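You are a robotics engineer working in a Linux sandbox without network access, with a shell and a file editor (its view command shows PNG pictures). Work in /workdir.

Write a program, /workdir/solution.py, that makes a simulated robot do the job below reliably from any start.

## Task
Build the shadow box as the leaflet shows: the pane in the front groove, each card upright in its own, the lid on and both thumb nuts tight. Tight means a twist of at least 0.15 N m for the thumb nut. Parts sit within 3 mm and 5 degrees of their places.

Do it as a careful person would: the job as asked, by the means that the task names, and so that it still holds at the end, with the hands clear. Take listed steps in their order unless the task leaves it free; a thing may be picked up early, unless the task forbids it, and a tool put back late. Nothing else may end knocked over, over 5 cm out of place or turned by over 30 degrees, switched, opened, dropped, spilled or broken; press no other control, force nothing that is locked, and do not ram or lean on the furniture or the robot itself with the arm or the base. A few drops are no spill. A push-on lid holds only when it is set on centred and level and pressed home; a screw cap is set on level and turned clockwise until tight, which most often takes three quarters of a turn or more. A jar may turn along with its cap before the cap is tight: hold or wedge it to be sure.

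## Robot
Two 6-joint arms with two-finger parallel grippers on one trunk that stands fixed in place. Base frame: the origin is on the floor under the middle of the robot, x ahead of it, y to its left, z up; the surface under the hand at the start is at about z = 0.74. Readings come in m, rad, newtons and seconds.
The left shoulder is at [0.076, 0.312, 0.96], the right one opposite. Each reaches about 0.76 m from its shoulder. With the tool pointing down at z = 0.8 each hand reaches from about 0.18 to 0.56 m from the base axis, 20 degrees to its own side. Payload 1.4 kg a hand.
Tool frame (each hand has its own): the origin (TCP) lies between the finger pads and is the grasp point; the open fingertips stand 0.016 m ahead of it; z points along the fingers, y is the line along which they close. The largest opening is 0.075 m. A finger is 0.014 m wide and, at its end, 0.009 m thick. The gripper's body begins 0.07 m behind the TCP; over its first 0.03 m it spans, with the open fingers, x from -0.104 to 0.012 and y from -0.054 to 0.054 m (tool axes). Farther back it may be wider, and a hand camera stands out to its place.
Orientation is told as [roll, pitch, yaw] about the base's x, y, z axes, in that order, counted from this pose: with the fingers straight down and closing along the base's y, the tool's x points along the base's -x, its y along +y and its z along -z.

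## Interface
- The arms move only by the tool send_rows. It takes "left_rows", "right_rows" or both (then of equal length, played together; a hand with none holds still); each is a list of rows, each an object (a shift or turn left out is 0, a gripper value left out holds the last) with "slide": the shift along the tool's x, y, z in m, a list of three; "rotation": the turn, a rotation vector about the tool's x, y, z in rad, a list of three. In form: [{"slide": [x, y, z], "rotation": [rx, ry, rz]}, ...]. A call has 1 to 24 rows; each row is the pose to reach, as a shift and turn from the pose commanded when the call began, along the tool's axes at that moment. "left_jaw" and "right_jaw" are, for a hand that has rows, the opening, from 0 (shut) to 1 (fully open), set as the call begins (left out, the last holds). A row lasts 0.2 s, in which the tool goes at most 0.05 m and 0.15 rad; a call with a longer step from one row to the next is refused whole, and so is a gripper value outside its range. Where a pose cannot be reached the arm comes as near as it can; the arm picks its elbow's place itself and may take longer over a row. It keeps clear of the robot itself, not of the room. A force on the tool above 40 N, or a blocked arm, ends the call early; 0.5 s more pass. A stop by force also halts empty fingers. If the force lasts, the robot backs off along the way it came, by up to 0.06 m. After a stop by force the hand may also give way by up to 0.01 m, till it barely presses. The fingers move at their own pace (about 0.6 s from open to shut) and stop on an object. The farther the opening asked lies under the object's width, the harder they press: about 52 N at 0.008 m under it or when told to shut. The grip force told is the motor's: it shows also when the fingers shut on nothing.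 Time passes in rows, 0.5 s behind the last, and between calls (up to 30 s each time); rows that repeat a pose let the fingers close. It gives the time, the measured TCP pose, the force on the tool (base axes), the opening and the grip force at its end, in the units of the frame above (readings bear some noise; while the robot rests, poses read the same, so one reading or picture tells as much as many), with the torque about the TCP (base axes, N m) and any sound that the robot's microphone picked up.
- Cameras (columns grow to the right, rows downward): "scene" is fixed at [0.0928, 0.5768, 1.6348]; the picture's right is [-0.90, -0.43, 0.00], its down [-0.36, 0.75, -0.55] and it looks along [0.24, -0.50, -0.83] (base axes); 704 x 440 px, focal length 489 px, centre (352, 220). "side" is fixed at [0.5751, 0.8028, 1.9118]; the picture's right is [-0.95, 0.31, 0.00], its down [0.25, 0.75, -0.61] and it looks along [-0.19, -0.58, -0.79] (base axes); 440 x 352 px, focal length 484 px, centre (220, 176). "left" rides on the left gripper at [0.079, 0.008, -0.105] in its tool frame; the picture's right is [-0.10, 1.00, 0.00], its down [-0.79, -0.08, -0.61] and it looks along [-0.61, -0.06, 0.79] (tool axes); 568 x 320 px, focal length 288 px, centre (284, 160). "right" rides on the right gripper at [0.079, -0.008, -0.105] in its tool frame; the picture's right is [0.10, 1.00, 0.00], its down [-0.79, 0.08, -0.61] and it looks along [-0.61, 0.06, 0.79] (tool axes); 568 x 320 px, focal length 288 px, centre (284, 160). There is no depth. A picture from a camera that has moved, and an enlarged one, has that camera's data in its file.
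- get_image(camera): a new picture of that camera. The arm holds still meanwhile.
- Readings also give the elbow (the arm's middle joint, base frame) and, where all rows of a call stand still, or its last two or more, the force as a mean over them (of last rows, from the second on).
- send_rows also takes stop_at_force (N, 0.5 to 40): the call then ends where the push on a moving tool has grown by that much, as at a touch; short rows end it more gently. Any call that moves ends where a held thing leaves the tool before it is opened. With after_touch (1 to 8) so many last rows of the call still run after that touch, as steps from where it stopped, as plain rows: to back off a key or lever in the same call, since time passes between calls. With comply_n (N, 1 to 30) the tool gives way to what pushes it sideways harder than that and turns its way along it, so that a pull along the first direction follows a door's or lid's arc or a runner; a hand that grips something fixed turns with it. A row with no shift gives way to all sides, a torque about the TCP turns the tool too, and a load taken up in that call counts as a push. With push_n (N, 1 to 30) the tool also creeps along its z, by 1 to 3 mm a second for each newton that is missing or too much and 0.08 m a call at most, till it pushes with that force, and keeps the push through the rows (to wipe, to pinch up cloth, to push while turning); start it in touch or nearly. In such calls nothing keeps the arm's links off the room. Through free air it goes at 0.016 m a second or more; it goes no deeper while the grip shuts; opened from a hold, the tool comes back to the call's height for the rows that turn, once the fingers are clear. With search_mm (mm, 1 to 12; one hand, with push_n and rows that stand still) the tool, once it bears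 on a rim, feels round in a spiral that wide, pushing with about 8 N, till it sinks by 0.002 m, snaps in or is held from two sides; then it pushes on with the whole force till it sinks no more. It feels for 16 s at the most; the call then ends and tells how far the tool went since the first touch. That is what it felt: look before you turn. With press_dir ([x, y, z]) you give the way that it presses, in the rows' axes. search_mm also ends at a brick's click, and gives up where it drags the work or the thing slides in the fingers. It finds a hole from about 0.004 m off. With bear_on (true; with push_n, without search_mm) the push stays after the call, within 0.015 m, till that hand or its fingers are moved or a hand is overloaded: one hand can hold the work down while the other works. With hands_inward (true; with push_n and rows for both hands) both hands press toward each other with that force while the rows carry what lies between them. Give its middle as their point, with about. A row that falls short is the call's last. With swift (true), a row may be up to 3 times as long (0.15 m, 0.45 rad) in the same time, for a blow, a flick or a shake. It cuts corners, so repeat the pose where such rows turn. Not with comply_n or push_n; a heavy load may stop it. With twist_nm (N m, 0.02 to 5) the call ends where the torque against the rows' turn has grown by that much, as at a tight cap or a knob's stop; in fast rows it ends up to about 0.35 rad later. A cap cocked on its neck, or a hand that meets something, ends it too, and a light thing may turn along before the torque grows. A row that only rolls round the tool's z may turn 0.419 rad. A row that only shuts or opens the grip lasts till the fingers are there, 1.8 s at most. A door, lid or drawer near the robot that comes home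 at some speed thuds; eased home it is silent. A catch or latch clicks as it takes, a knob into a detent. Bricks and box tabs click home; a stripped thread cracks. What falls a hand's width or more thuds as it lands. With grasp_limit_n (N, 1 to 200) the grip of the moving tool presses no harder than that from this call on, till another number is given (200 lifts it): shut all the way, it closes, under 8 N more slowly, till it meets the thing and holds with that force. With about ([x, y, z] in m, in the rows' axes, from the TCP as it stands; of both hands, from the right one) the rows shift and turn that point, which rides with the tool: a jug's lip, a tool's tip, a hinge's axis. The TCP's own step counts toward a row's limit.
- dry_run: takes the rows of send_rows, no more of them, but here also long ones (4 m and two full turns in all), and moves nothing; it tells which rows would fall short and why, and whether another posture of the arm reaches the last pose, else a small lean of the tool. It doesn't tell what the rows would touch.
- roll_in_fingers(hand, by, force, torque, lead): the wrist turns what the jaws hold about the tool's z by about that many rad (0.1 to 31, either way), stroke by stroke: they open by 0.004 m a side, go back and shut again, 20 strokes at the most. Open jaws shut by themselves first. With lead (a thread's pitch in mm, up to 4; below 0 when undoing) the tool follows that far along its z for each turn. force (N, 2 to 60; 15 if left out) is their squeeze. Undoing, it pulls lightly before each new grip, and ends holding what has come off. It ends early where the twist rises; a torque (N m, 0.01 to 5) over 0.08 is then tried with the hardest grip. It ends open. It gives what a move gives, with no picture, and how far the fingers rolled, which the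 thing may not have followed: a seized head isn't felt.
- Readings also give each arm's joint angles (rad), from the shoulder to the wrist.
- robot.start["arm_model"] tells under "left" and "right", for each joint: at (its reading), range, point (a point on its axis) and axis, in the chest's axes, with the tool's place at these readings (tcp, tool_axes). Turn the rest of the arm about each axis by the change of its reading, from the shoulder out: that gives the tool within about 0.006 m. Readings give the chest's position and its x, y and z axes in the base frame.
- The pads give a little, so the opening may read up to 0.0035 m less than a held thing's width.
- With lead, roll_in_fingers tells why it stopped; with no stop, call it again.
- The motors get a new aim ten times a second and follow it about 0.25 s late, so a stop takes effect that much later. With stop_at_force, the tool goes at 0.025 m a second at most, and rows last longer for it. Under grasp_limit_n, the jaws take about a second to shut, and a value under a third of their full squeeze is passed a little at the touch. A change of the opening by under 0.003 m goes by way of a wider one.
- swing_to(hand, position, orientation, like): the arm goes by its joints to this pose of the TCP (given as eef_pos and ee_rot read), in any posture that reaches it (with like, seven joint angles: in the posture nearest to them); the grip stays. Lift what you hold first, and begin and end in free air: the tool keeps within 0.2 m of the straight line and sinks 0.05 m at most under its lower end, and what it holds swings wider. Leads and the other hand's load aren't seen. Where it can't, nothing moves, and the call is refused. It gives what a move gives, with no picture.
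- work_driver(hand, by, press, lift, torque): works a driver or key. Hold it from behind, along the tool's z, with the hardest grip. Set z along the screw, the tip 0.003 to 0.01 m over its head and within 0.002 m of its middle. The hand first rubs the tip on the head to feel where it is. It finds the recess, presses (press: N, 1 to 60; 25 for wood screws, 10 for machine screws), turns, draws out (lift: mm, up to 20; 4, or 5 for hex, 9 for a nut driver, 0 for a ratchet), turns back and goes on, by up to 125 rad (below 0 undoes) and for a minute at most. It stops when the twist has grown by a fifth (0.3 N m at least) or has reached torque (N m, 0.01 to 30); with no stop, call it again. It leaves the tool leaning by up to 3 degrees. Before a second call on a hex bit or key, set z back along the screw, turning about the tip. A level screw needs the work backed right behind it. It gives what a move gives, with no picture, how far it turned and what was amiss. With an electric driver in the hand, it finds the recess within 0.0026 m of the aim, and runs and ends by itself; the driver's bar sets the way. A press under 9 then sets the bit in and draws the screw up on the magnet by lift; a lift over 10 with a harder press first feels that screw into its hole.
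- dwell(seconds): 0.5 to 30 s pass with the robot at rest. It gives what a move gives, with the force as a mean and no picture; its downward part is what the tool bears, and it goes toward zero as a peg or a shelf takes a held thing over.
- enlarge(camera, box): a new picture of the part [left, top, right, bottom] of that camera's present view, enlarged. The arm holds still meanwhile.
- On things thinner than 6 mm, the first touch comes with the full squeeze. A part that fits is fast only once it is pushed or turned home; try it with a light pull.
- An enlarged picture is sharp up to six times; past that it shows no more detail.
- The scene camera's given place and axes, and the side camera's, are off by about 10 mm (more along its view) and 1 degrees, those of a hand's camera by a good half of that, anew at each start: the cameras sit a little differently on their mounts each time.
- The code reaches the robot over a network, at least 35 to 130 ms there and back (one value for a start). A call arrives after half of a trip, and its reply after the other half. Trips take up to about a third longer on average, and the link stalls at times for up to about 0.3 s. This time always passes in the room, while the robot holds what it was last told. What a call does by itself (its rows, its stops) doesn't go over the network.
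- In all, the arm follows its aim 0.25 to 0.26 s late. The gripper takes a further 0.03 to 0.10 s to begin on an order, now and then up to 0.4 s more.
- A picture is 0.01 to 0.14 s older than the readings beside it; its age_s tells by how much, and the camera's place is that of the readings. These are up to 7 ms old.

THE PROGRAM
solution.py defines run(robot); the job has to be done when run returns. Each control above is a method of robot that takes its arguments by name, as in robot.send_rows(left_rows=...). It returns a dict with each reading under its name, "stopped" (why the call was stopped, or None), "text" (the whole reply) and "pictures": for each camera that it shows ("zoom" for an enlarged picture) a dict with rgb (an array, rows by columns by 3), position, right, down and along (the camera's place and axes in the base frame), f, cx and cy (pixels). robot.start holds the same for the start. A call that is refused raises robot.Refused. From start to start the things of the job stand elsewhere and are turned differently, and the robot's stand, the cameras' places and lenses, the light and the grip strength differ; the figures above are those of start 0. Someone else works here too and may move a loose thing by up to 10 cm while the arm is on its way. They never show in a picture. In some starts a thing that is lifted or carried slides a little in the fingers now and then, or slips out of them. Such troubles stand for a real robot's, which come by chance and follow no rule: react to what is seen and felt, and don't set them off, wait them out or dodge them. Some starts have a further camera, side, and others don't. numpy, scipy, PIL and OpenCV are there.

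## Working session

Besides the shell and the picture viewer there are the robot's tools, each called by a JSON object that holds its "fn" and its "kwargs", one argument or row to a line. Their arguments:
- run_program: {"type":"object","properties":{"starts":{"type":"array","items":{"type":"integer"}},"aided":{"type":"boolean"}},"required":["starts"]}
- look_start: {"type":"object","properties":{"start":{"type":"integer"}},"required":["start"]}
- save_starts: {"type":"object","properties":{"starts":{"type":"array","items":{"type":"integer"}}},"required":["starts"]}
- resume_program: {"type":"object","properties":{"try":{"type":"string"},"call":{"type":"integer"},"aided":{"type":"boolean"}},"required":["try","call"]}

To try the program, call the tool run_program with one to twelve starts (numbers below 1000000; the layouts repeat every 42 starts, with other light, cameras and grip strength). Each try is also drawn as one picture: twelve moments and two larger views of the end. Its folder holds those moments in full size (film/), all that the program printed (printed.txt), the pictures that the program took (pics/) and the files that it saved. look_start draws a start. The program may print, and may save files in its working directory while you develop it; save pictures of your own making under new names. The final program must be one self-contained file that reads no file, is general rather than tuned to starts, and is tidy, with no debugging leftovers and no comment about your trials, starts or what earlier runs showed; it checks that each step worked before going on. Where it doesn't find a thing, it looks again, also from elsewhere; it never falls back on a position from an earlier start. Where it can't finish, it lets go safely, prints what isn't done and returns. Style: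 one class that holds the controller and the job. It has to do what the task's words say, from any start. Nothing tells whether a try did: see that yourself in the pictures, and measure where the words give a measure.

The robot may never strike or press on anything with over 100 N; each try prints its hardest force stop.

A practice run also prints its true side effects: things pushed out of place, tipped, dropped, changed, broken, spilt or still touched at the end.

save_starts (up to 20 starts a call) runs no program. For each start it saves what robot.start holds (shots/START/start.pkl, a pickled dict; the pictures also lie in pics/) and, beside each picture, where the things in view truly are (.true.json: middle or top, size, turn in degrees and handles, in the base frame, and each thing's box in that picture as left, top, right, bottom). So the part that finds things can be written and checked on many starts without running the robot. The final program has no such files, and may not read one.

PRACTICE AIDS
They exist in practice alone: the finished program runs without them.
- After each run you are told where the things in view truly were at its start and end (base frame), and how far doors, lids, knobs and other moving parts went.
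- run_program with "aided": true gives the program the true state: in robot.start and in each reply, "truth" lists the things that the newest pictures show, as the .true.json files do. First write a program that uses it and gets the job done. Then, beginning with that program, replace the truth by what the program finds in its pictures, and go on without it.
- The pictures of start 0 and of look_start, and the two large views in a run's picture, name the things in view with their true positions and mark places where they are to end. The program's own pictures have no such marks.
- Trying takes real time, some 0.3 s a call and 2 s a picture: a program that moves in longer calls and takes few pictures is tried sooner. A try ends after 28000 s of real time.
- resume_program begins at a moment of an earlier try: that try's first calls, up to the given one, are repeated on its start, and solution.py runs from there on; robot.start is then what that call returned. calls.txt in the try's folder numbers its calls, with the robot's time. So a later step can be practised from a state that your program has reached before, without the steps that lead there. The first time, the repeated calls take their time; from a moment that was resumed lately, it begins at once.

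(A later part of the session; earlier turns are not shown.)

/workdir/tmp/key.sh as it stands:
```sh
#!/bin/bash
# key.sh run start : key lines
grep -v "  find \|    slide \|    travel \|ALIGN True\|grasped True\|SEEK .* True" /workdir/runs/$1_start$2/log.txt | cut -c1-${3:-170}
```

{"fn": "run_program", "kwargs": {
  "starts": [316,308,306,319,305,297,294,296,301,304,320,322],
  "aided": true
}}

```text
start 316: the program ran to its end; ended at 1155 s after 580 calls; force stops 0; side effects: none; picture: runs/040_start316/film.png
truly, at the start (base frame, m): box frame middle [0.413, -0.096, 0.808], turned 102.0 degrees; front pane middle [0.358, -0.313, 0.796], turned -101.0 degrees; snow card middle [0.415, 0.121, 0.796], turned -69.0 degrees; fir card middle [0.405, -0.322, 0.796], turned -101.0 degrees; village card middle [0.37, 0.103, 0.796], turned -69.0 degrees; hill card middle [0.452, -0.331, 0.796], turned -101.0 degrees; mountain card middle [0.46, 0.138, 0.796], turned -69.0 degrees; sky card middle [0.499, -0.34, 0.796], turned -101.0 degrees; backing card middle [0.504, 0.155, 0.796], turned -69.0 degrees; frame lid middle [0.249, 0.122, 0.753], turned -99.0 degrees; thumb nut middle [0.244, -0.312, 0.747], turned 83.0 degrees; thumb nut middle [0.184, -0.268, 0.747], turned 97.0 degrees; ribbon reel middle [0.285, 0.455, 0.749], turned -80.0 degrees; red mailer right inner wall middle [0.293, 0.585, 0.741], turned to -0.0 degrees (shut 90.0, open 0.0); card holder middle [0.429, -0.327, 0.754], turned -101.0 degrees; red mailer right wall top middle [0.293, 0.615, 0.741], turned to -0.0 degrees (shut 90.0, open 0.0)
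truly, at the end (base frame, m): box frame middle [0.371, -0.1, 0.808], turned 75.0 degrees; front pane middle [0.412, -0.11, 0.808], turned 75.0 degrees; snow card middle [0.4, -0.108, 0.808], turned -105.0 degrees; fir card middle [0.389, -0.105, 0.808], turned 75.0 degrees; village card middle [0.377, -0.101, 0.808], turned -105.0 degrees; hill card middle [0.366, -0.098, 0.808], turned 75.0 degrees; mountain card middle [0.354, -0.096, 0.808], turned -105.0 degrees; sky card middle [0.343, -0.092, 0.808], turned 75.0 degrees; backing card middle [0.33, -0.089, 0.808], turned -105.0 degrees; frame lid middle [0.372, -0.101, 0.872], turned -105.0 degrees; thumb nut middle [0.391, -0.023, 0.874], turned -32.0 degrees; thumb nut middle [0.351, -0.178, 0.874], turned 164.0 degrees; card holder middle [0.436, 0.129, 0.754], turned -69.0 degrees; ribbon reel middle [0.285, 0.455, 0.749], turned -80.0 degrees; card holder middle [0.428, -0.327, 0.754], turned -101.0 degrees
truly, parts that move: red mailer right inner wall turns from 90 (shut) to 0 (open) degrees: -0 at the start, -0 to -0 on the way, -0 at the end; red mailer right wall top turns from 90 (shut) to 0 (open) degrees: -0 at the start, -0 to -0 on the way, -0 at the end

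start 308: the program ran to its end; ended at 1192 s after 587 calls; force stops 0; side effects: none; picture: runs/040_start308/film.png
truly, at the start (base frame, m): box frame middle [0.307, -0.121, 0.808], turned -174.0 degrees; front pane middle [0.326, -0.322, 0.796], turned -75.0 degrees; snow card middle [0.401, 0.145, 0.796], turned -64.0 degrees; fir card middle [0.372, -0.309, 0.796], turned -75.0 degrees; village card middle [0.358, 0.125, 0.796], turned -64.0 degrees; hill card middle [0.418, -0.297, 0.796], turned -75.0 degrees; mountain card middle [0.444, 0.166, 0.796], turned -64.0 degrees; sky card middle [0.465, -0.285, 0.796], turned -75.0 degrees; backing card middle [0.488, 0.187, 0.796], turned -64.0 degrees; frame lid middle [0.239, 0.156, 0.753], turned -88.0 degrees; thumb nut middle [0.188, -0.315, 0.747], turned -5.0 degrees; thumb nut middle [0.24, -0.353, 0.747], turned 78.0 degrees; card holder middle [0.395, -0.303, 0.754], turned -75.0 degrees; card holder middle [0.423, 0.156, 0.754], turned -64.0 degrees; shadow box leaflet middle [0.696, -0.176, 0.873], turned -95.0 degrees
truly, at the end (base frame, m): box frame middle [0.246, -0.037, 0.808], turned -78.0 degrees; front pane middle [0.205, -0.046, 0.808], turned 102.0 degrees; snow card middle [0.216, -0.045, 0.808], turned -78.0 degrees; fir card middle [0.228, -0.041, 0.808], turned -78.0 degrees; village card middle [0.24, -0.04, 0.808], turned -78.0 degrees; hill card middle [0.252, -0.037, 0.808], turned 102.0 degrees; mountain card middle [0.264, -0.035, 0.808], turned -78.0 degrees; sky card middle [0.275, -0.031, 0.808], turned 102.0 degrees; backing card middle [0.287, -0.029, 0.808], turned -78.0 degrees; frame lid middle [0.245, -0.039, 0.872], turned 102.0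 degrees; thumb nut middle [0.262, -0.116, 0.874], turned -68.0 degrees; thumb nut middle [0.229, 0.041, 0.874], turned -27.0 degrees; card holder middle [0.42, 0.154, 0.754], turned -64.0 degrees; card holder middle [0.395, -0.303, 0.754], turned -75.0 degrees; ribbon reel middle [0.285, 0.455, 0.749], turned -80.0 degrees
truly, parts that move: red mailer right inner wall turns from 90 (shut) to 0 (open) degrees: -0 at the start, -0 to -0 on the way, -0 at the end; red mailer right back ear turns from 90 (shut) to 0 (open) degrees: 0 at the start, 0 to 0 on the way, 0 at the end; red mailer right outer wall turns from 90 (shut) to 0 (open) degrees: -0 at the start, -0 to -0 on the way, -0 at the end; red mailer right wall top turns from 90 (shut) to 0 (open) degrees: -0 at the start, -0 to -0 on the way, -0 at the end

start 306: the program ran to its end; ended at 1220 s after 647 calls; force stops 0; side effects: none; picture: runs/040_start306/film.png
truly, at the start (base frame, m): box frame middle [0.318, -0.064, 0.808], turned -8.0 degrees; front pane middle [0.317, -0.261, 0.796], turned -92.0 degrees; snow card middle [0.406, 0.118, 0.796], turned -115.0 degrees; fir card middle [0.365, -0.262, 0.796], turned -92.0 degrees; village card middle [0.362, 0.138, 0.796], turned -115.0 degrees; hill card middle [0.413, -0.264, 0.796], turned -92.0 degrees; mountain card middle [0.449, 0.098, 0.796], turned -115.0 degrees; sky card middle [0.461, -0.265, 0.796], turned -92.0 degrees; backing card middle [0.493, 0.078, 0.796], turned -115.0 degrees; frame lid middle [0.239, 0.22, 0.753], turned -91.0 degrees; thumb nut middle [0.255, -0.252, 0.747], turned 119.0 degrees; card holder middle [0.428, 0.108, 0.754], turned -115.0 degrees; card holder middle [0.389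, -0.263, 0.754], turned -92.0 degrees; shadow box leaflet middle [0.701, -0.132, 0.873], turned -96.0 degrees
truly, at the end (base frame, m): box frame middle [0.288, -0.011, 0.808], turned -62.0 degrees; front pane middle [0.251, -0.03, 0.808], turned -62.0 degrees; snow card middle [0.261, -0.025, 0.808], turned -62.0 degrees; fir card middle [0.272, -0.019, 0.808], turned -62.0 degrees; village card middle [0.283, -0.014, 0.808], turned -62.0 degrees; hill card middle [0.293, -0.008, 0.808], turned 118.0 degrees; mountain card middle [0.304, -0.002, 0.808], turned -62.0 degrees; sky card middle [0.314, 0.003, 0.808], turned -62.0 degrees; backing card middle [0.325, 0.008, 0.808], turned -62.0 degrees; frame lid middle [0.288, -0.011, 0.872], turned 118.0 degrees; thumb nut middle [0.326, -0.082, 0.874], turned 173.0 degrees; thumb nut middle [0.251, 0.06, 0.874], turned 9.0 degrees; card holder middle [0.389, -0.263, 0.754], turned -91.0 degrees; card holder middle [0.427, 0.108, 0.754], turned -115.0 degrees

start 319: the program ran to its end; ended at 1203 s after 610 calls; force stops 0; side effects: none; picture: runs/040_start319/film.png
truly, at the start (base frame, m): box frame middle [0.447, -0.1, 0.808], turned 135.0 degrees; front pane middle [0.334, -0.329, 0.796], turned -73.0 degrees; snow card middle [0.424, 0.153, 0.796], turned -101.0 degrees; fir card middle [0.38, -0.315, 0.796], turned -73.0 degrees; village card middle [0.377, 0.162, 0.796], turned -101.0 degrees; hill card middle [0.426, -0.3, 0.796], turned -73.0 degrees; mountain card middle [0.471, 0.144, 0.796], turned -101.0 degrees; sky card middle [0.471, -0.286, 0.796], turned -73.0 degrees; backing card middle [0.518, 0.135, 0.796], turned -101.0 degrees; frame lid middle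 [0.249, 0.093, 0.753], turned -94.0 degrees; thumb nut middle [0.196, -0.3, 0.747], turned -81.0 degrees; thumb nut middle [0.27, -0.337, 0.747], turned 107.0 degrees; ribbon reel middle [0.285, 0.455, 0.749], turned -80.0 degrees; red mailer right inner wall middle [0.293, 0.585, 0.741], turned to -0.0 degrees (shut 90.0, open 0.0); card holder middle [0.403, -0.307, 0.754], turned -73.0 degrees; red mailer right wall top middle [0.293, 0.615, 0.741], turned to -0.0 degrees (shut 90.0, open 0.0)
truly, at the end (base frame, m): box frame middle [0.382, -0.07, 0.808], turned 150.0 degrees; front pane middle [0.403, -0.034, 0.808], turned -30.0 degrees; snow card middle [0.398, -0.044, 0.808], turned -30.0 degrees; fir card middle [0.391, -0.054, 0.808], turned 150.0 degrees; village card middle [0.386, -0.065, 0.808], turned -30.0 degrees; hill card middle [0.38, -0.075, 0.808], turned 150.0 degrees; mountain card middle [0.374, -0.086, 0.808], turned -30.0 degrees; sky card middle [0.367, -0.096, 0.808], turned 150.0 degrees; backing card middle [0.362, -0.107, 0.808], turned -30.0 degrees; frame lid middle [0.383, -0.07, 0.872], turned -30.0 degrees; thumb nut middle [0.313, -0.03, 0.874], turned 34.0 degrees; thumb nut middle [0.452, -0.109, 0.874], turned -100.0 degrees; ribbon reel middle [0.285, 0.455, 0.749], turned -80.0 degrees; card holder middle [0.447, 0.149, 0.754], turned -101.0 degrees; card holder middle [0.402, -0.308, 0.754], turned -73.0 degrees
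truly, parts that move: red mailer right inner wall turns from 90 (shut) to 0 (open) degrees: -0 at the start, -0 to -0 on the way, -0 at the end; red mailer right wall top turns from 90 (shut) to 0 (open) degrees: -0 at the start, -0 to -0 on the way, -0 at the end

start 305: the program ran to its end; ended at 667 s after 341 calls; force stops 0; side effects: none; picture: runs/040_start305/film.png
truly, at the start (base frame, m): box frame middle [0.472, 0.048, 0.808], turned 174.0 degrees; front pane middle [0.395, -0.215, 0.796], turned -64.0 degrees; snow card middle [0.482, 0.246, 0.796], turned -94.0 degrees; fir card middle [0.439, -0.194, 0.796], turned -64.0 degrees; village card middle [0.434, 0.249, 0.796], turned -94.0 degrees; hill card middle [0.482, -0.174, 0.796], turned -64.0 degrees; mountain card middle [0.53, 0.243, 0.796], turned -94.0 degrees; sky card middle [0.525, -0.153, 0.796], turned -64.0 degrees; backing card middle [0.578, 0.24, 0.796], turned -94.0 degrees; frame lid middle [0.285, 0.159, 0.753], turned -83.0 degrees; thumb nut middle [0.311, -0.068, 0.747], turned -23.0 degrees; thumb nut middle [0.246, -0.256, 0.747], turned 83.0 degrees; ribbon reel middle [0.335, 0.555, 0.749], turned -80.0 degrees; card holder middle [0.46, -0.184, 0.754], turned -64.0 degrees; red mailer right inner wall middle [0.343, 0.685, 0.741], turned to -0.0 degrees (shut 90.0, open 0.0); red mailer right wall top middle [0.343, 0.715, 0.741], turned to -0.0 degrees (shut 90.0, open 0.0)
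truly, at the end (base frame, m): box frame middle [0.417, 0.016, 0.808], turned -90.0 degrees; front pane middle [0.394, -0.215, 0.796], turned -64.0 degrees; snow card middle [0.387, 0.015, 0.808], turned -90.0 degrees; fir card middle [0.399, 0.016, 0.808], turned 90.0 degrees; village card middle [0.411, 0.016, 0.808], turned -90.0 degrees; hill card middle [0.423, 0.016, 0.808], turned -90.0 degrees; mountain card middle [0.435, 0.016, 0.808], turned -90.0 degrees; sky card middle [0.447, 0.017, 0.808], turned 90.0 degrees; backing card middle [0.46, 0.016, 0.808], turned -90.0 degrees; frame lid middle [0.285, 0.159, 0.753], turned -83.0 degrees; thumb nut middle [0.311, -0.068, 0.747], turned -23.0 degrees; thumb nut middle [0.246, -0.256, 0.747], turned 83.0 degrees; card holder middle [0.459, -0.184, 0.754], turned -64.0 degrees; card holder middle [0.467, 0.244, 0.754], turned -84.0 degrees
truly, parts that move: red mailer right inner wall turns from 90 (shut) to 0 (open) degrees: -0 at the start, -0 to -0 on the way, -0 at the end; red mailer right wall top turns from 90 (shut) to 0 (open) degrees: -0 at the start, -0 to -0 on the way, -0 at the end
Stopped: the pane does not go into its place. Not done: pane, lid, first nut, second nut.

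start 297: the program ran to its end; ended at 782 s after 471 calls; force stops 0; side effects: none; picture: runs/040_start297/film.png
truly, at the start (base frame, m): box frame middle [0.556, -0.142, 0.808], turned -8.0 degrees; front pane middle [0.412, -0.344, 0.796], turned -106.0 degrees; snow card middle [0.488, 0.086, 0.796], turned -86.0 degrees; fir card middle [0.458, -0.357, 0.796], turned -106.0 degrees; village card middle [0.44, 0.083, 0.796], turned -86.0 degrees; hill card middle [0.504, -0.371, 0.796], turned -106.0 degrees; mountain card middle [0.536, 0.09, 0.796], turned -86.0 degrees; sky card middle [0.55, -0.384, 0.796], turned -106.0 degrees; backing card middle [0.584, 0.093, 0.796], turned -86.0 degrees; frame lid middle [0.339, 0.089, 0.753], turned -91.0 degrees; thumb nut middle [0.372, -0.177, 0.747], turned 91.0 degrees; thumb nut middle [0.349, -0.293, 0.747], turned 100.0 degrees; ribbon reel middle [0.385, 0.455, 0.749], turned -80.0 degrees; red mailer right inner wall middle [0.393, 0.585, 0.741], turned to -0.0 degrees (shut 90.0, open 0.0); card holder middle [0.481, -0.364, 0.754], turned -106.0 degrees; red mailer right wall top middle [0.393, 0.615, 0.741], turned to -0.0 degrees (shut 90.0, open 0.0)
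truly, at the end (base frame, m): box frame middle [0.353, -0.084, 0.808], turned 0.0 degrees; front pane middle [0.352, -0.126, 0.808], turned 0.0 degrees; snow card middle [0.353, -0.114, 0.808], turned 0.0 degrees; fir card middle [0.354, -0.102, 0.808], turned 0.0 degrees; village card middle [0.352, -0.09, 0.808], turned 0.0 degrees; hill card middle [0.353, -0.079, 0.808], turned 0.0 degrees; mountain card middle [0.353, -0.066, 0.808], turned 0.0 degrees; sky card middle [0.354, -0.054, 0.808], turned 180.0 degrees; backing card middle [0.353, -0.042, 0.808], turned 0.0 degrees; frame lid middle [0.353, -0.085, 0.872], turned 0.0 degrees; thumb nut middle [0.372, -0.177, 0.747], turned 91.0 degrees; thumb nut middle [0.414, -0.101, 0.875], turned -76.0 degrees; card holder middle [0.48, -0.364, 0.754], turned -105.0 degrees; ribbon reel middle [0.385, 0.455, 0.749], turned -80.0 degrees; card holder middle [0.509, 0.092, 0.754], turned -63.0 degrees
truly, parts that move: red mailer right inner wall turns from 90 (shut) to 0 (open) degrees: -0 at the start, -0 to -0 on the way, -0 at the end; red mailer right wall top turns from 90 (shut) to 0 (open) degrees: -0 at the start, -0 to -0 on the way, -0 at the end
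Stopped: the first nut was not found again. Not done: first nut, second nut.

start 294: the program ran to its end; ended at 1162 s after 614 calls; force stops 0; side effects: none; picture: runs/040_start294/film.png
truly, at the start (base frame, m): box frame middle [0.474, 0.015, 0.808], turned 128.0 degrees; front pane middle [0.363, -0.226, 0.796], turned -91.0 degrees; snow card middle [0.453, 0.22, 0.796], turned -87.0 degrees; fir card middle [0.411, -0.227, 0.796], turned -91.0 degrees; village card middle [0.405, 0.217, 0.796], turned -87.0 degrees; hill card middle [0.459, -0.228, 0.796], turned -91.0 degrees; mountain card middle [0.501, 0.223, 0.796], turned -87.0 degrees; sky card middle [0.507, -0.229, 0.796], turned -91.0 degrees; backing card middle [0.549, 0.225, 0.796], turned -87.0 degrees; frame lid middle [0.288, 0.184, 0.753], turned -95.0 degrees; thumb nut middle [0.337, -0.088, 0.747], turned 95.0 degrees; thumb nut middle [0.305, -0.281, 0.747], turned -4.0 degrees; ribbon reel middle [0.335, 0.555, 0.749], turned -80.0 degrees; card holder middle [0.435, -0.228, 0.754], turned -91.0 degrees; red mailer right inner wall middle [0.343, 0.685, 0.741], turned to -0.0 degrees (shut 90.0, open 0.0); red mailer right wall top middle [0.343, 0.715, 0.741], turned to -0.0 degrees (shut 90.0, open 0.0)
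truly, at the end (base frame, m): box frame middle [0.433, 0.025, 0.808], turned 92.0 degrees; front pane middle [0.475, 0.027, 0.808], turned -88.0 degrees; snow card middle [0.463, 0.026, 0.808], turned -88.0 degrees; fir card middle [0.451, 0.027, 0.808], turned -88.0 degrees; village card middle [0.439, 0.026, 0.808], turned -88.0 degrees; hill card middle [0.427, 0.026, 0.808], turned -89.0 degrees; mountain card middle [0.415, 0.025, 0.808], turned -88.0 degrees; sky card middle [0.403, 0.024, 0.808], turned -88.0 degrees; backing card middle [0.391, 0.025, 0.808], turned -89.0 degrees; frame lid middle [0.433, 0.025, 0.872], turned -89.0 degrees; thumb nut middle [0.431, 0.105, 0.874], turned -120.0 degrees; thumb nut middle [0.435, -0.055, 0.874], turned 177.0 degrees; card holder middle [0.476, 0.221, 0.754], turned -87.0 degrees; ribbon reel middle [0.335, 0.555, 0.749], turned -80.0 degrees
truly, parts that move: red mailer right inner wall turns from 90 (shut) to 0 (open) degrees: -0 at the start, -0 to -0 on the way, -0 at the end; red mailer right wall top turns from 90 (shut) to 0 (open) degrees: -0 at the start, -0 to -0 on the way, -0 at the end

start 296: the program ran to its end; ended at 1302 s after 683 calls; force stops 0; side effects: none; picture: runs/040_start296/film.png
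truly, at the start (base frame, m): box frame middle [0.364, -0.155, 0.808], turned 22.0 degrees; front pane middle [0.457, -0.336, 0.796], turned -81.0 degrees; snow card middle [0.504, 0.058, 0.796], turned -79.0 degrees; fir card middle [0.505, -0.328, 0.796], turned -81.0 degrees; village card middle [0.457, 0.049, 0.796], turned -79.0 degrees; hill card middle [0.552, -0.321, 0.796], turned -81.0 degrees; mountain card middle [0.552, 0.067, 0.796], turned -79.0 degrees; sky card middle [0.6, -0.313, 0.796], turned -81.0 degrees; backing card middle [0.599, 0.076, 0.796], turned -79.0 degrees; frame lid middle [0.34, 0.058, 0.753], turned -100.0 degrees; thumb nut middle [0.336, -0.347, 0.747], turned 162.0 degrees; thumb nut middle [0.358, -0.438, 0.747], turned 98.0 degrees; ribbon reel middle [0.385, 0.405, 0.749], turned -80.0 degrees; red mailer right inner wall middle [0.393, 0.535, 0.741], turned to -0.0 degrees (shut 90.0, open 0.0); red mailer right wall top middle [0.393, 0.565, 0.741], turned to -0.0 degrees (shut 90.0, open 0.0); red mailer right front ear middle [0.315, 0.605, 0.741], turned to -0.0 degrees (shut 90.0, open 0.0)
truly, at the end (base frame, m): box frame middle [0.367, -0.166, 0.808], turned 86.0 degrees; front pane middle [0.409, -0.169, 0.808], turned -94.0 degrees; snow card middle [0.397, -0.169, 0.808], turned -94.0 degrees; fir card middle [0.385, -0.167, 0.808], turned -94.0 degrees; village card middle [0.373, -0.167, 0.808], turned -94.0 degrees; hill card middle [0.361, -0.166, 0.808], turned 86.0 degrees; mountain card middle [0.349, -0.165, 0.808], turned -94.0 degrees; sky card middle [0.337, -0.164, 0.808], turned 86.0 degrees; backing card middle [0.325, -0.164, 0.808], turned -94.0 degrees; frame lid middle [0.366, -0.167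, 0.872], turned -94.0 degrees; thumb nut middle [0.361, -0.246, 0.874], turned 77.0 degrees; thumb nut middle [0.373, -0.086, 0.874], turned -95.0 degrees; ribbon reel middle [0.385, 0.405, 0.749], turned -80.0 degrees; card holder middle [0.527, 0.062, 0.754], turned -80.0 degrees; red mailer right inner wall middle [0.393, 0.535, 0.741], turned to -0.0 degrees (shut 90.0, open 0.0)
truly, parts that move: red mailer right inner wall turns from 90 (shut) to 0 (open) degrees: -0 at the start, -0 to -0 on the way, -0 at the end; red mailer right wall top turns from 90 (shut) to 0 (open) degrees: -0 at the start, -0 to -0 on the way, -0 at the end; red mailer right front ear turns from 90 (shut) to 0 (open) degrees: -0 at the start, -0 to -0 on the way, -0 at the end

start 301: the program ran to its end; ended at 1226 s after 606 calls; force stops 0; side effects: none; picture: runs/040_start301/film.png
truly, at the start (base frame, m): box frame middle [0.414, -0.076, 0.808], turned 107.0 degrees; front pane middle [0.434, -0.308, 0.796], turned -96.0 degrees; snow card middle [0.496, 0.207, 0.796], turned -64.0 degrees; fir card middle [0.482, -0.313, 0.796], turned -96.0 degrees; village card middle [0.452, 0.187, 0.796], turned -64.0 degrees; hill card middle [0.529, -0.318, 0.796], turned -96.0 degrees; mountain card middle [0.539, 0.228, 0.796], turned -64.0 degrees; sky card middle [0.577, -0.323, 0.796], turned -96.0 degrees; backing card middle [0.582, 0.249, 0.796], turned -64.0 degrees; frame lid middle [0.337, 0.138, 0.753], turned -90.0 degrees; thumb nut middle [0.3, -0.231, 0.747], turned 54.0 degrees; thumb nut middle [0.367, -0.268, 0.747], turned 70.0 degrees; ribbon reel middle [0.385, 0.505, 0.749], turned -80.0 degrees; red mailer right inner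 wall middle [0.393, 0.635, 0.741], turned to -0.0 degrees (shut 90.0, open 0.0); red mailer right wall top middle [0.393, 0.665, 0.741], turned to -0.0 degrees (shut 90.0, open 0.0); red mailer right front ear middle [0.315, 0.705, 0.741], turned to -0.0 degrees (shut 90.0, open 0.0)
truly, at the end (base frame, m): box frame middle [0.402, -0.067, 0.808], turned 147.0 degrees; front pane middle [0.425, -0.032, 0.808], turned 147.0 degrees; snow card middle [0.418, -0.042, 0.808], turned -32.0 degrees; fir card middle [0.412, -0.052, 0.808], turned 147.0 degrees; village card middle [0.406, -0.063, 0.808], turned -32.0 degrees; hill card middle [0.398, -0.072, 0.808], turned 147.0 degrees; mountain card middle [0.393, -0.083, 0.808], turned -33.0 degrees; sky card middle [0.386, -0.093, 0.808], turned 147.0 degrees; backing card middle [0.38, -0.103, 0.808], turned -33.0 degrees; frame lid middle [0.402, -0.068, 0.872], turned -33.0 degrees; thumb nut middle [0.469, -0.11, 0.874], turned -19.0 degrees; thumb nut middle [0.335, -0.024, 0.874], turned -106.0 degrees; card holder middle [0.517, 0.218, 0.754], turned -64.0 degrees; ribbon reel middle [0.385, 0.505, 0.749], turned -80.0 degrees
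truly, parts that move: red mailer right inner wall turns from 90 (shut) to 0 (open) degrees: -0 at the start, -0 to -0 on the way, -0 at the end; red mailer right wall top turns from 90 (shut) to 0 (open) degrees: -0 at the start, -0 to -0 on the way, -0 at the end; red mailer right front ear turns from 90 (shut) to 0 (open) degrees: -0 at the start, -0 to -0 on the way, -0 at the end

start 304: the program ran to its end; ended at 1128 s after 591 calls; force stops 0; side effects: none; picture: runs/040_start304/film.png
truly, at the start (base frame, m): box frame middle [0.434, -0.131, 0.808], turned -179.0 degrees; front pane middle [0.429, -0.376, 0.796], turned -84.0 degrees; snow card middle [0.511, 0.093, 0.796], turned -73.0 degrees; fir card middle [0.477, -0.371, 0.796], turned -84.0 degrees; village card middle [0.465, 0.078, 0.796], turned -73.0 degrees; hill card middle [0.525, -0.366, 0.796], turned -84.0 degrees; mountain card middle [0.557, 0.107, 0.796], turned -73.0 degrees; sky card middle [0.572, -0.36, 0.796], turned -84.0 degrees; backing card middle [0.603, 0.121, 0.796], turned -73.0 degrees; frame lid middle [0.332, 0.157, 0.753], turned -90.0 degrees; thumb nut middle [0.459, -0.249, 0.747], turned 112.0 degrees; thumb nut middle [0.278, -0.353, 0.747], turned 101.0 degrees; ribbon reel middle [0.385, 0.455, 0.749], turned -80.0 degrees; red mailer right inner wall middle [0.393, 0.585, 0.741], turned to -0.0 degrees (shut 90.0, open 0.0); red mailer right wall top middle [0.393, 0.615, 0.741], turned to -0.0 degrees (shut 90.0, open 0.0); card holder middle [0.501, -0.368, 0.754], turned -84.0 degrees
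truly, at the end (base frame, m): box frame middle [0.367, -0.065, 0.808], turned 107.0 degrees; front pane middle [0.407, -0.053, 0.808], turned 107.0 degrees; snow card middle [0.396, -0.058, 0.808], turned -74.0 degrees; fir card middle [0.384, -0.061, 0.808], turned 107.0 degrees; village card middle [0.373, -0.064, 0.808], turned -73.0 degrees; hill card middle [0.361, -0.066, 0.808], turned 107.0 degrees; mountain card middle [0.35, -0.071, 0.808], turned -73.0 degrees; sky card middle [0.339, -0.075, 0.808], turned 107.0 degrees; backing card middle [0.327, -0.078, 0.808], turned -73.0 degrees; frame lid middle [0.367, -0.066, 0.872], turned -73.0 degrees; thumb nut middle [0.39, -0.142, 0.874], turned 174.0 degrees; thumb nut middle [0.344, 0.011, 0.874], turned 28.0 degrees; ribbon reel middle [0.385, 0.455, 0.749], turned -80.0 degrees; card holder middle [0.533, 0.099, 0.754], turned -72.0 degrees; red mailer right inner wall middle [0.393, 0.585, 0.741], turned to -0.0 degrees (shut 90.0, open 0.0)
truly, parts that move: red mailer right inner wall turns from 90 (shut) to 0 (open) degrees: -0 at the start, -0 to -0 on the way, -0 at the end; red mailer right wall top turns from 90 (shut) to 0 (open) degrees: -0 at the start, -0 to -0 on the way, -0 at the end

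start 320: the program ran to its end; ended at 1274 s after 683 calls; force stops 0; side effects: none; picture: runs/040_start320/film.png
truly, at the start (base frame, m): box frame middle [0.507, -0.014, 0.808], turned 23.0 degrees; front pane middle [0.457, -0.29, 0.796], turned -62.0 degrees; snow card middle [0.501, 0.218, 0.796], turned -71.0 degrees; fir card middle [0.5, -0.268, 0.796], turned -62.0 degrees; village card middle [0.455, 0.202, 0.796], turned -71.0 degrees; hill card middle [0.542, -0.246, 0.796], turned -62.0 degrees; mountain card middle [0.546, 0.233, 0.796], turned -71.0 degrees; sky card middle [0.585, -0.223, 0.796], turned -62.0 degrees; backing card middle [0.591, 0.249, 0.796], turned -71.0 degrees; frame lid middle [0.324, 0.125, 0.753], turned -87.0 degrees; thumb nut middle [0.289, -0.061, 0.747], turned 126.0 degrees; thumb nut middle [0.306, -0.278, 0.747], turned -10.0 degrees; ribbon reel middle [0.385, 0.555, 0.749], turned -80.0 degrees; red mailer right inner wall middle [0.393, 0.685, 0.741], turned to -0.0 degrees (shut 90.0, open 0.0); red mailer right wall top middle [0.393, 0.715, 0.741], turned to -0.0 degrees (shut 90.0, open 0.0); card holder middle [0.521, -0.257, 0.754], turned -62.0 degrees
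truly, at the end (base frame, m): box frame middle [0.412, -0.06, 0.808], turned -92.0 degrees; front pane middle [0.37, -0.059, 0.808], turned 88.0 degrees; snow card middle [0.382, -0.059, 0.808], turned -92.0 degrees; fir card middle [0.394, -0.061, 0.808], turned 88.0 degrees; village card middle [0.406, -0.06, 0.808], turned -92.0 degrees; hill card middle [0.418, -0.061, 0.808], turned 88.0 degrees; mountain card middle [0.43, -0.061, 0.808], turned -92.0 degrees; sky card middle [0.442, -0.062, 0.808], turned 88.0 degrees; backing card middle [0.454, -0.062, 0.808], turned -92.0 degrees; frame lid middle [0.412, -0.06, 0.872], turned -92.0 degrees; thumb nut middle [0.414, 0.02, 0.874], turned 106.0 degrees; thumb nut middle [0.41, -0.14, 0.874], turned -84.0 degrees; card holder middle [0.516, -0.26, 0.754], turned -62.0 degrees
truly, parts that move: red mailer right inner wall turns from 90 (shut) to 0 (open) degrees: -0 at the start, -0 to -0 on the way, -0 at the end; red mailer right wall top turns from 90 (shut) to 0 (open) degrees: -0 at the start, -0 to -0 on the way, -0 at the end

start 322: the program ran to its end; ended at 1280 s after 695 calls; force stops 0; side effects: none; picture: runs/040_start322/film.png
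truly, at the start (base frame, m): box frame middle [0.506, -0.072, 0.808], turned -17.0 degrees; front pane middle [0.436, -0.348, 0.796], turned -73.0 degrees; snow card middle [0.5, 0.193, 0.796], turned -73.0 degrees; fir card middle [0.482, -0.334, 0.796], turned -73.0 degrees; village card middle [0.454, 0.179, 0.796], turned -73.0 degrees; hill card middle [0.528, -0.321, 0.796], turned -73.0 degrees; mountain card middle [0.546, 0.206, 0.796], turned -73.0 degrees; sky card middle [0.574, -0.307, 0.796], turned -73.0 degrees; backing card middle [0.592, 0.22, 0.796], turned -73.0 degrees; frame lid middle [0.33, 0.155, 0.753], turned -93.0 degrees; thumb nut middle [0.361, -0.109, 0.747], turned 122.0 degrees; thumb nut middle [0.309, -0.325, 0.747], turned 54.0 degrees; ribbon reel middle [0.385, 0.505, 0.749], turned -80.0 degrees; red mailer right inner wall middle [0.393, 0.635, 0.741], turned to -0.0 degrees (shut 90.0, open 0.0); red mailer right wall top middle [0.393, 0.665, 0.741], turned to -0.0 degrees (shut 90.0, open 0.0); card holder middle [0.505, -0.328, 0.754], turned -73.0 degrees
truly, at the end (base frame, m): box frame middle [0.459, 0.003, 0.808], turned -87.0 degrees; front pane middle [0.417, 0.001, 0.808], turned 93.0 degrees; snow card middle [0.429, 0.002, 0.808], turned -87.0 degrees; fir card middle [0.441, 0.003, 0.808], turned 93.0 degrees; village card middle [0.453, 0.002, 0.808], turned -87.0 degrees; hill card middle [0.465, 0.003, 0.808], turned 93.0 degrees; mountain card middle [0.477, 0.003, 0.808], turned -87.0 degrees; sky card middle [0.489, 0.005, 0.808], turned 93.0 degrees; backing card middle [0.501, 0.006, 0.808], turned -87.0 degrees; frame lid middle [0.46, 0.003, 0.872], turned -87.0 degrees; thumb nut middle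 [0.455, 0.083, 0.874], turned 109.0 degrees; thumb nut middle [0.463, -0.077, 0.874], turned 132.0 degrees
truly, parts that move: red mailer right inner wall turns from 90 (shut) to 0 (open) degrees: -0 at the start, -0 to -0 on the way, -0 at the end; red mailer right wall top turns from 90 (shut) to 0 (open) degrees: -0 at the start, -0 to -0 on the way, -0 at the end
```

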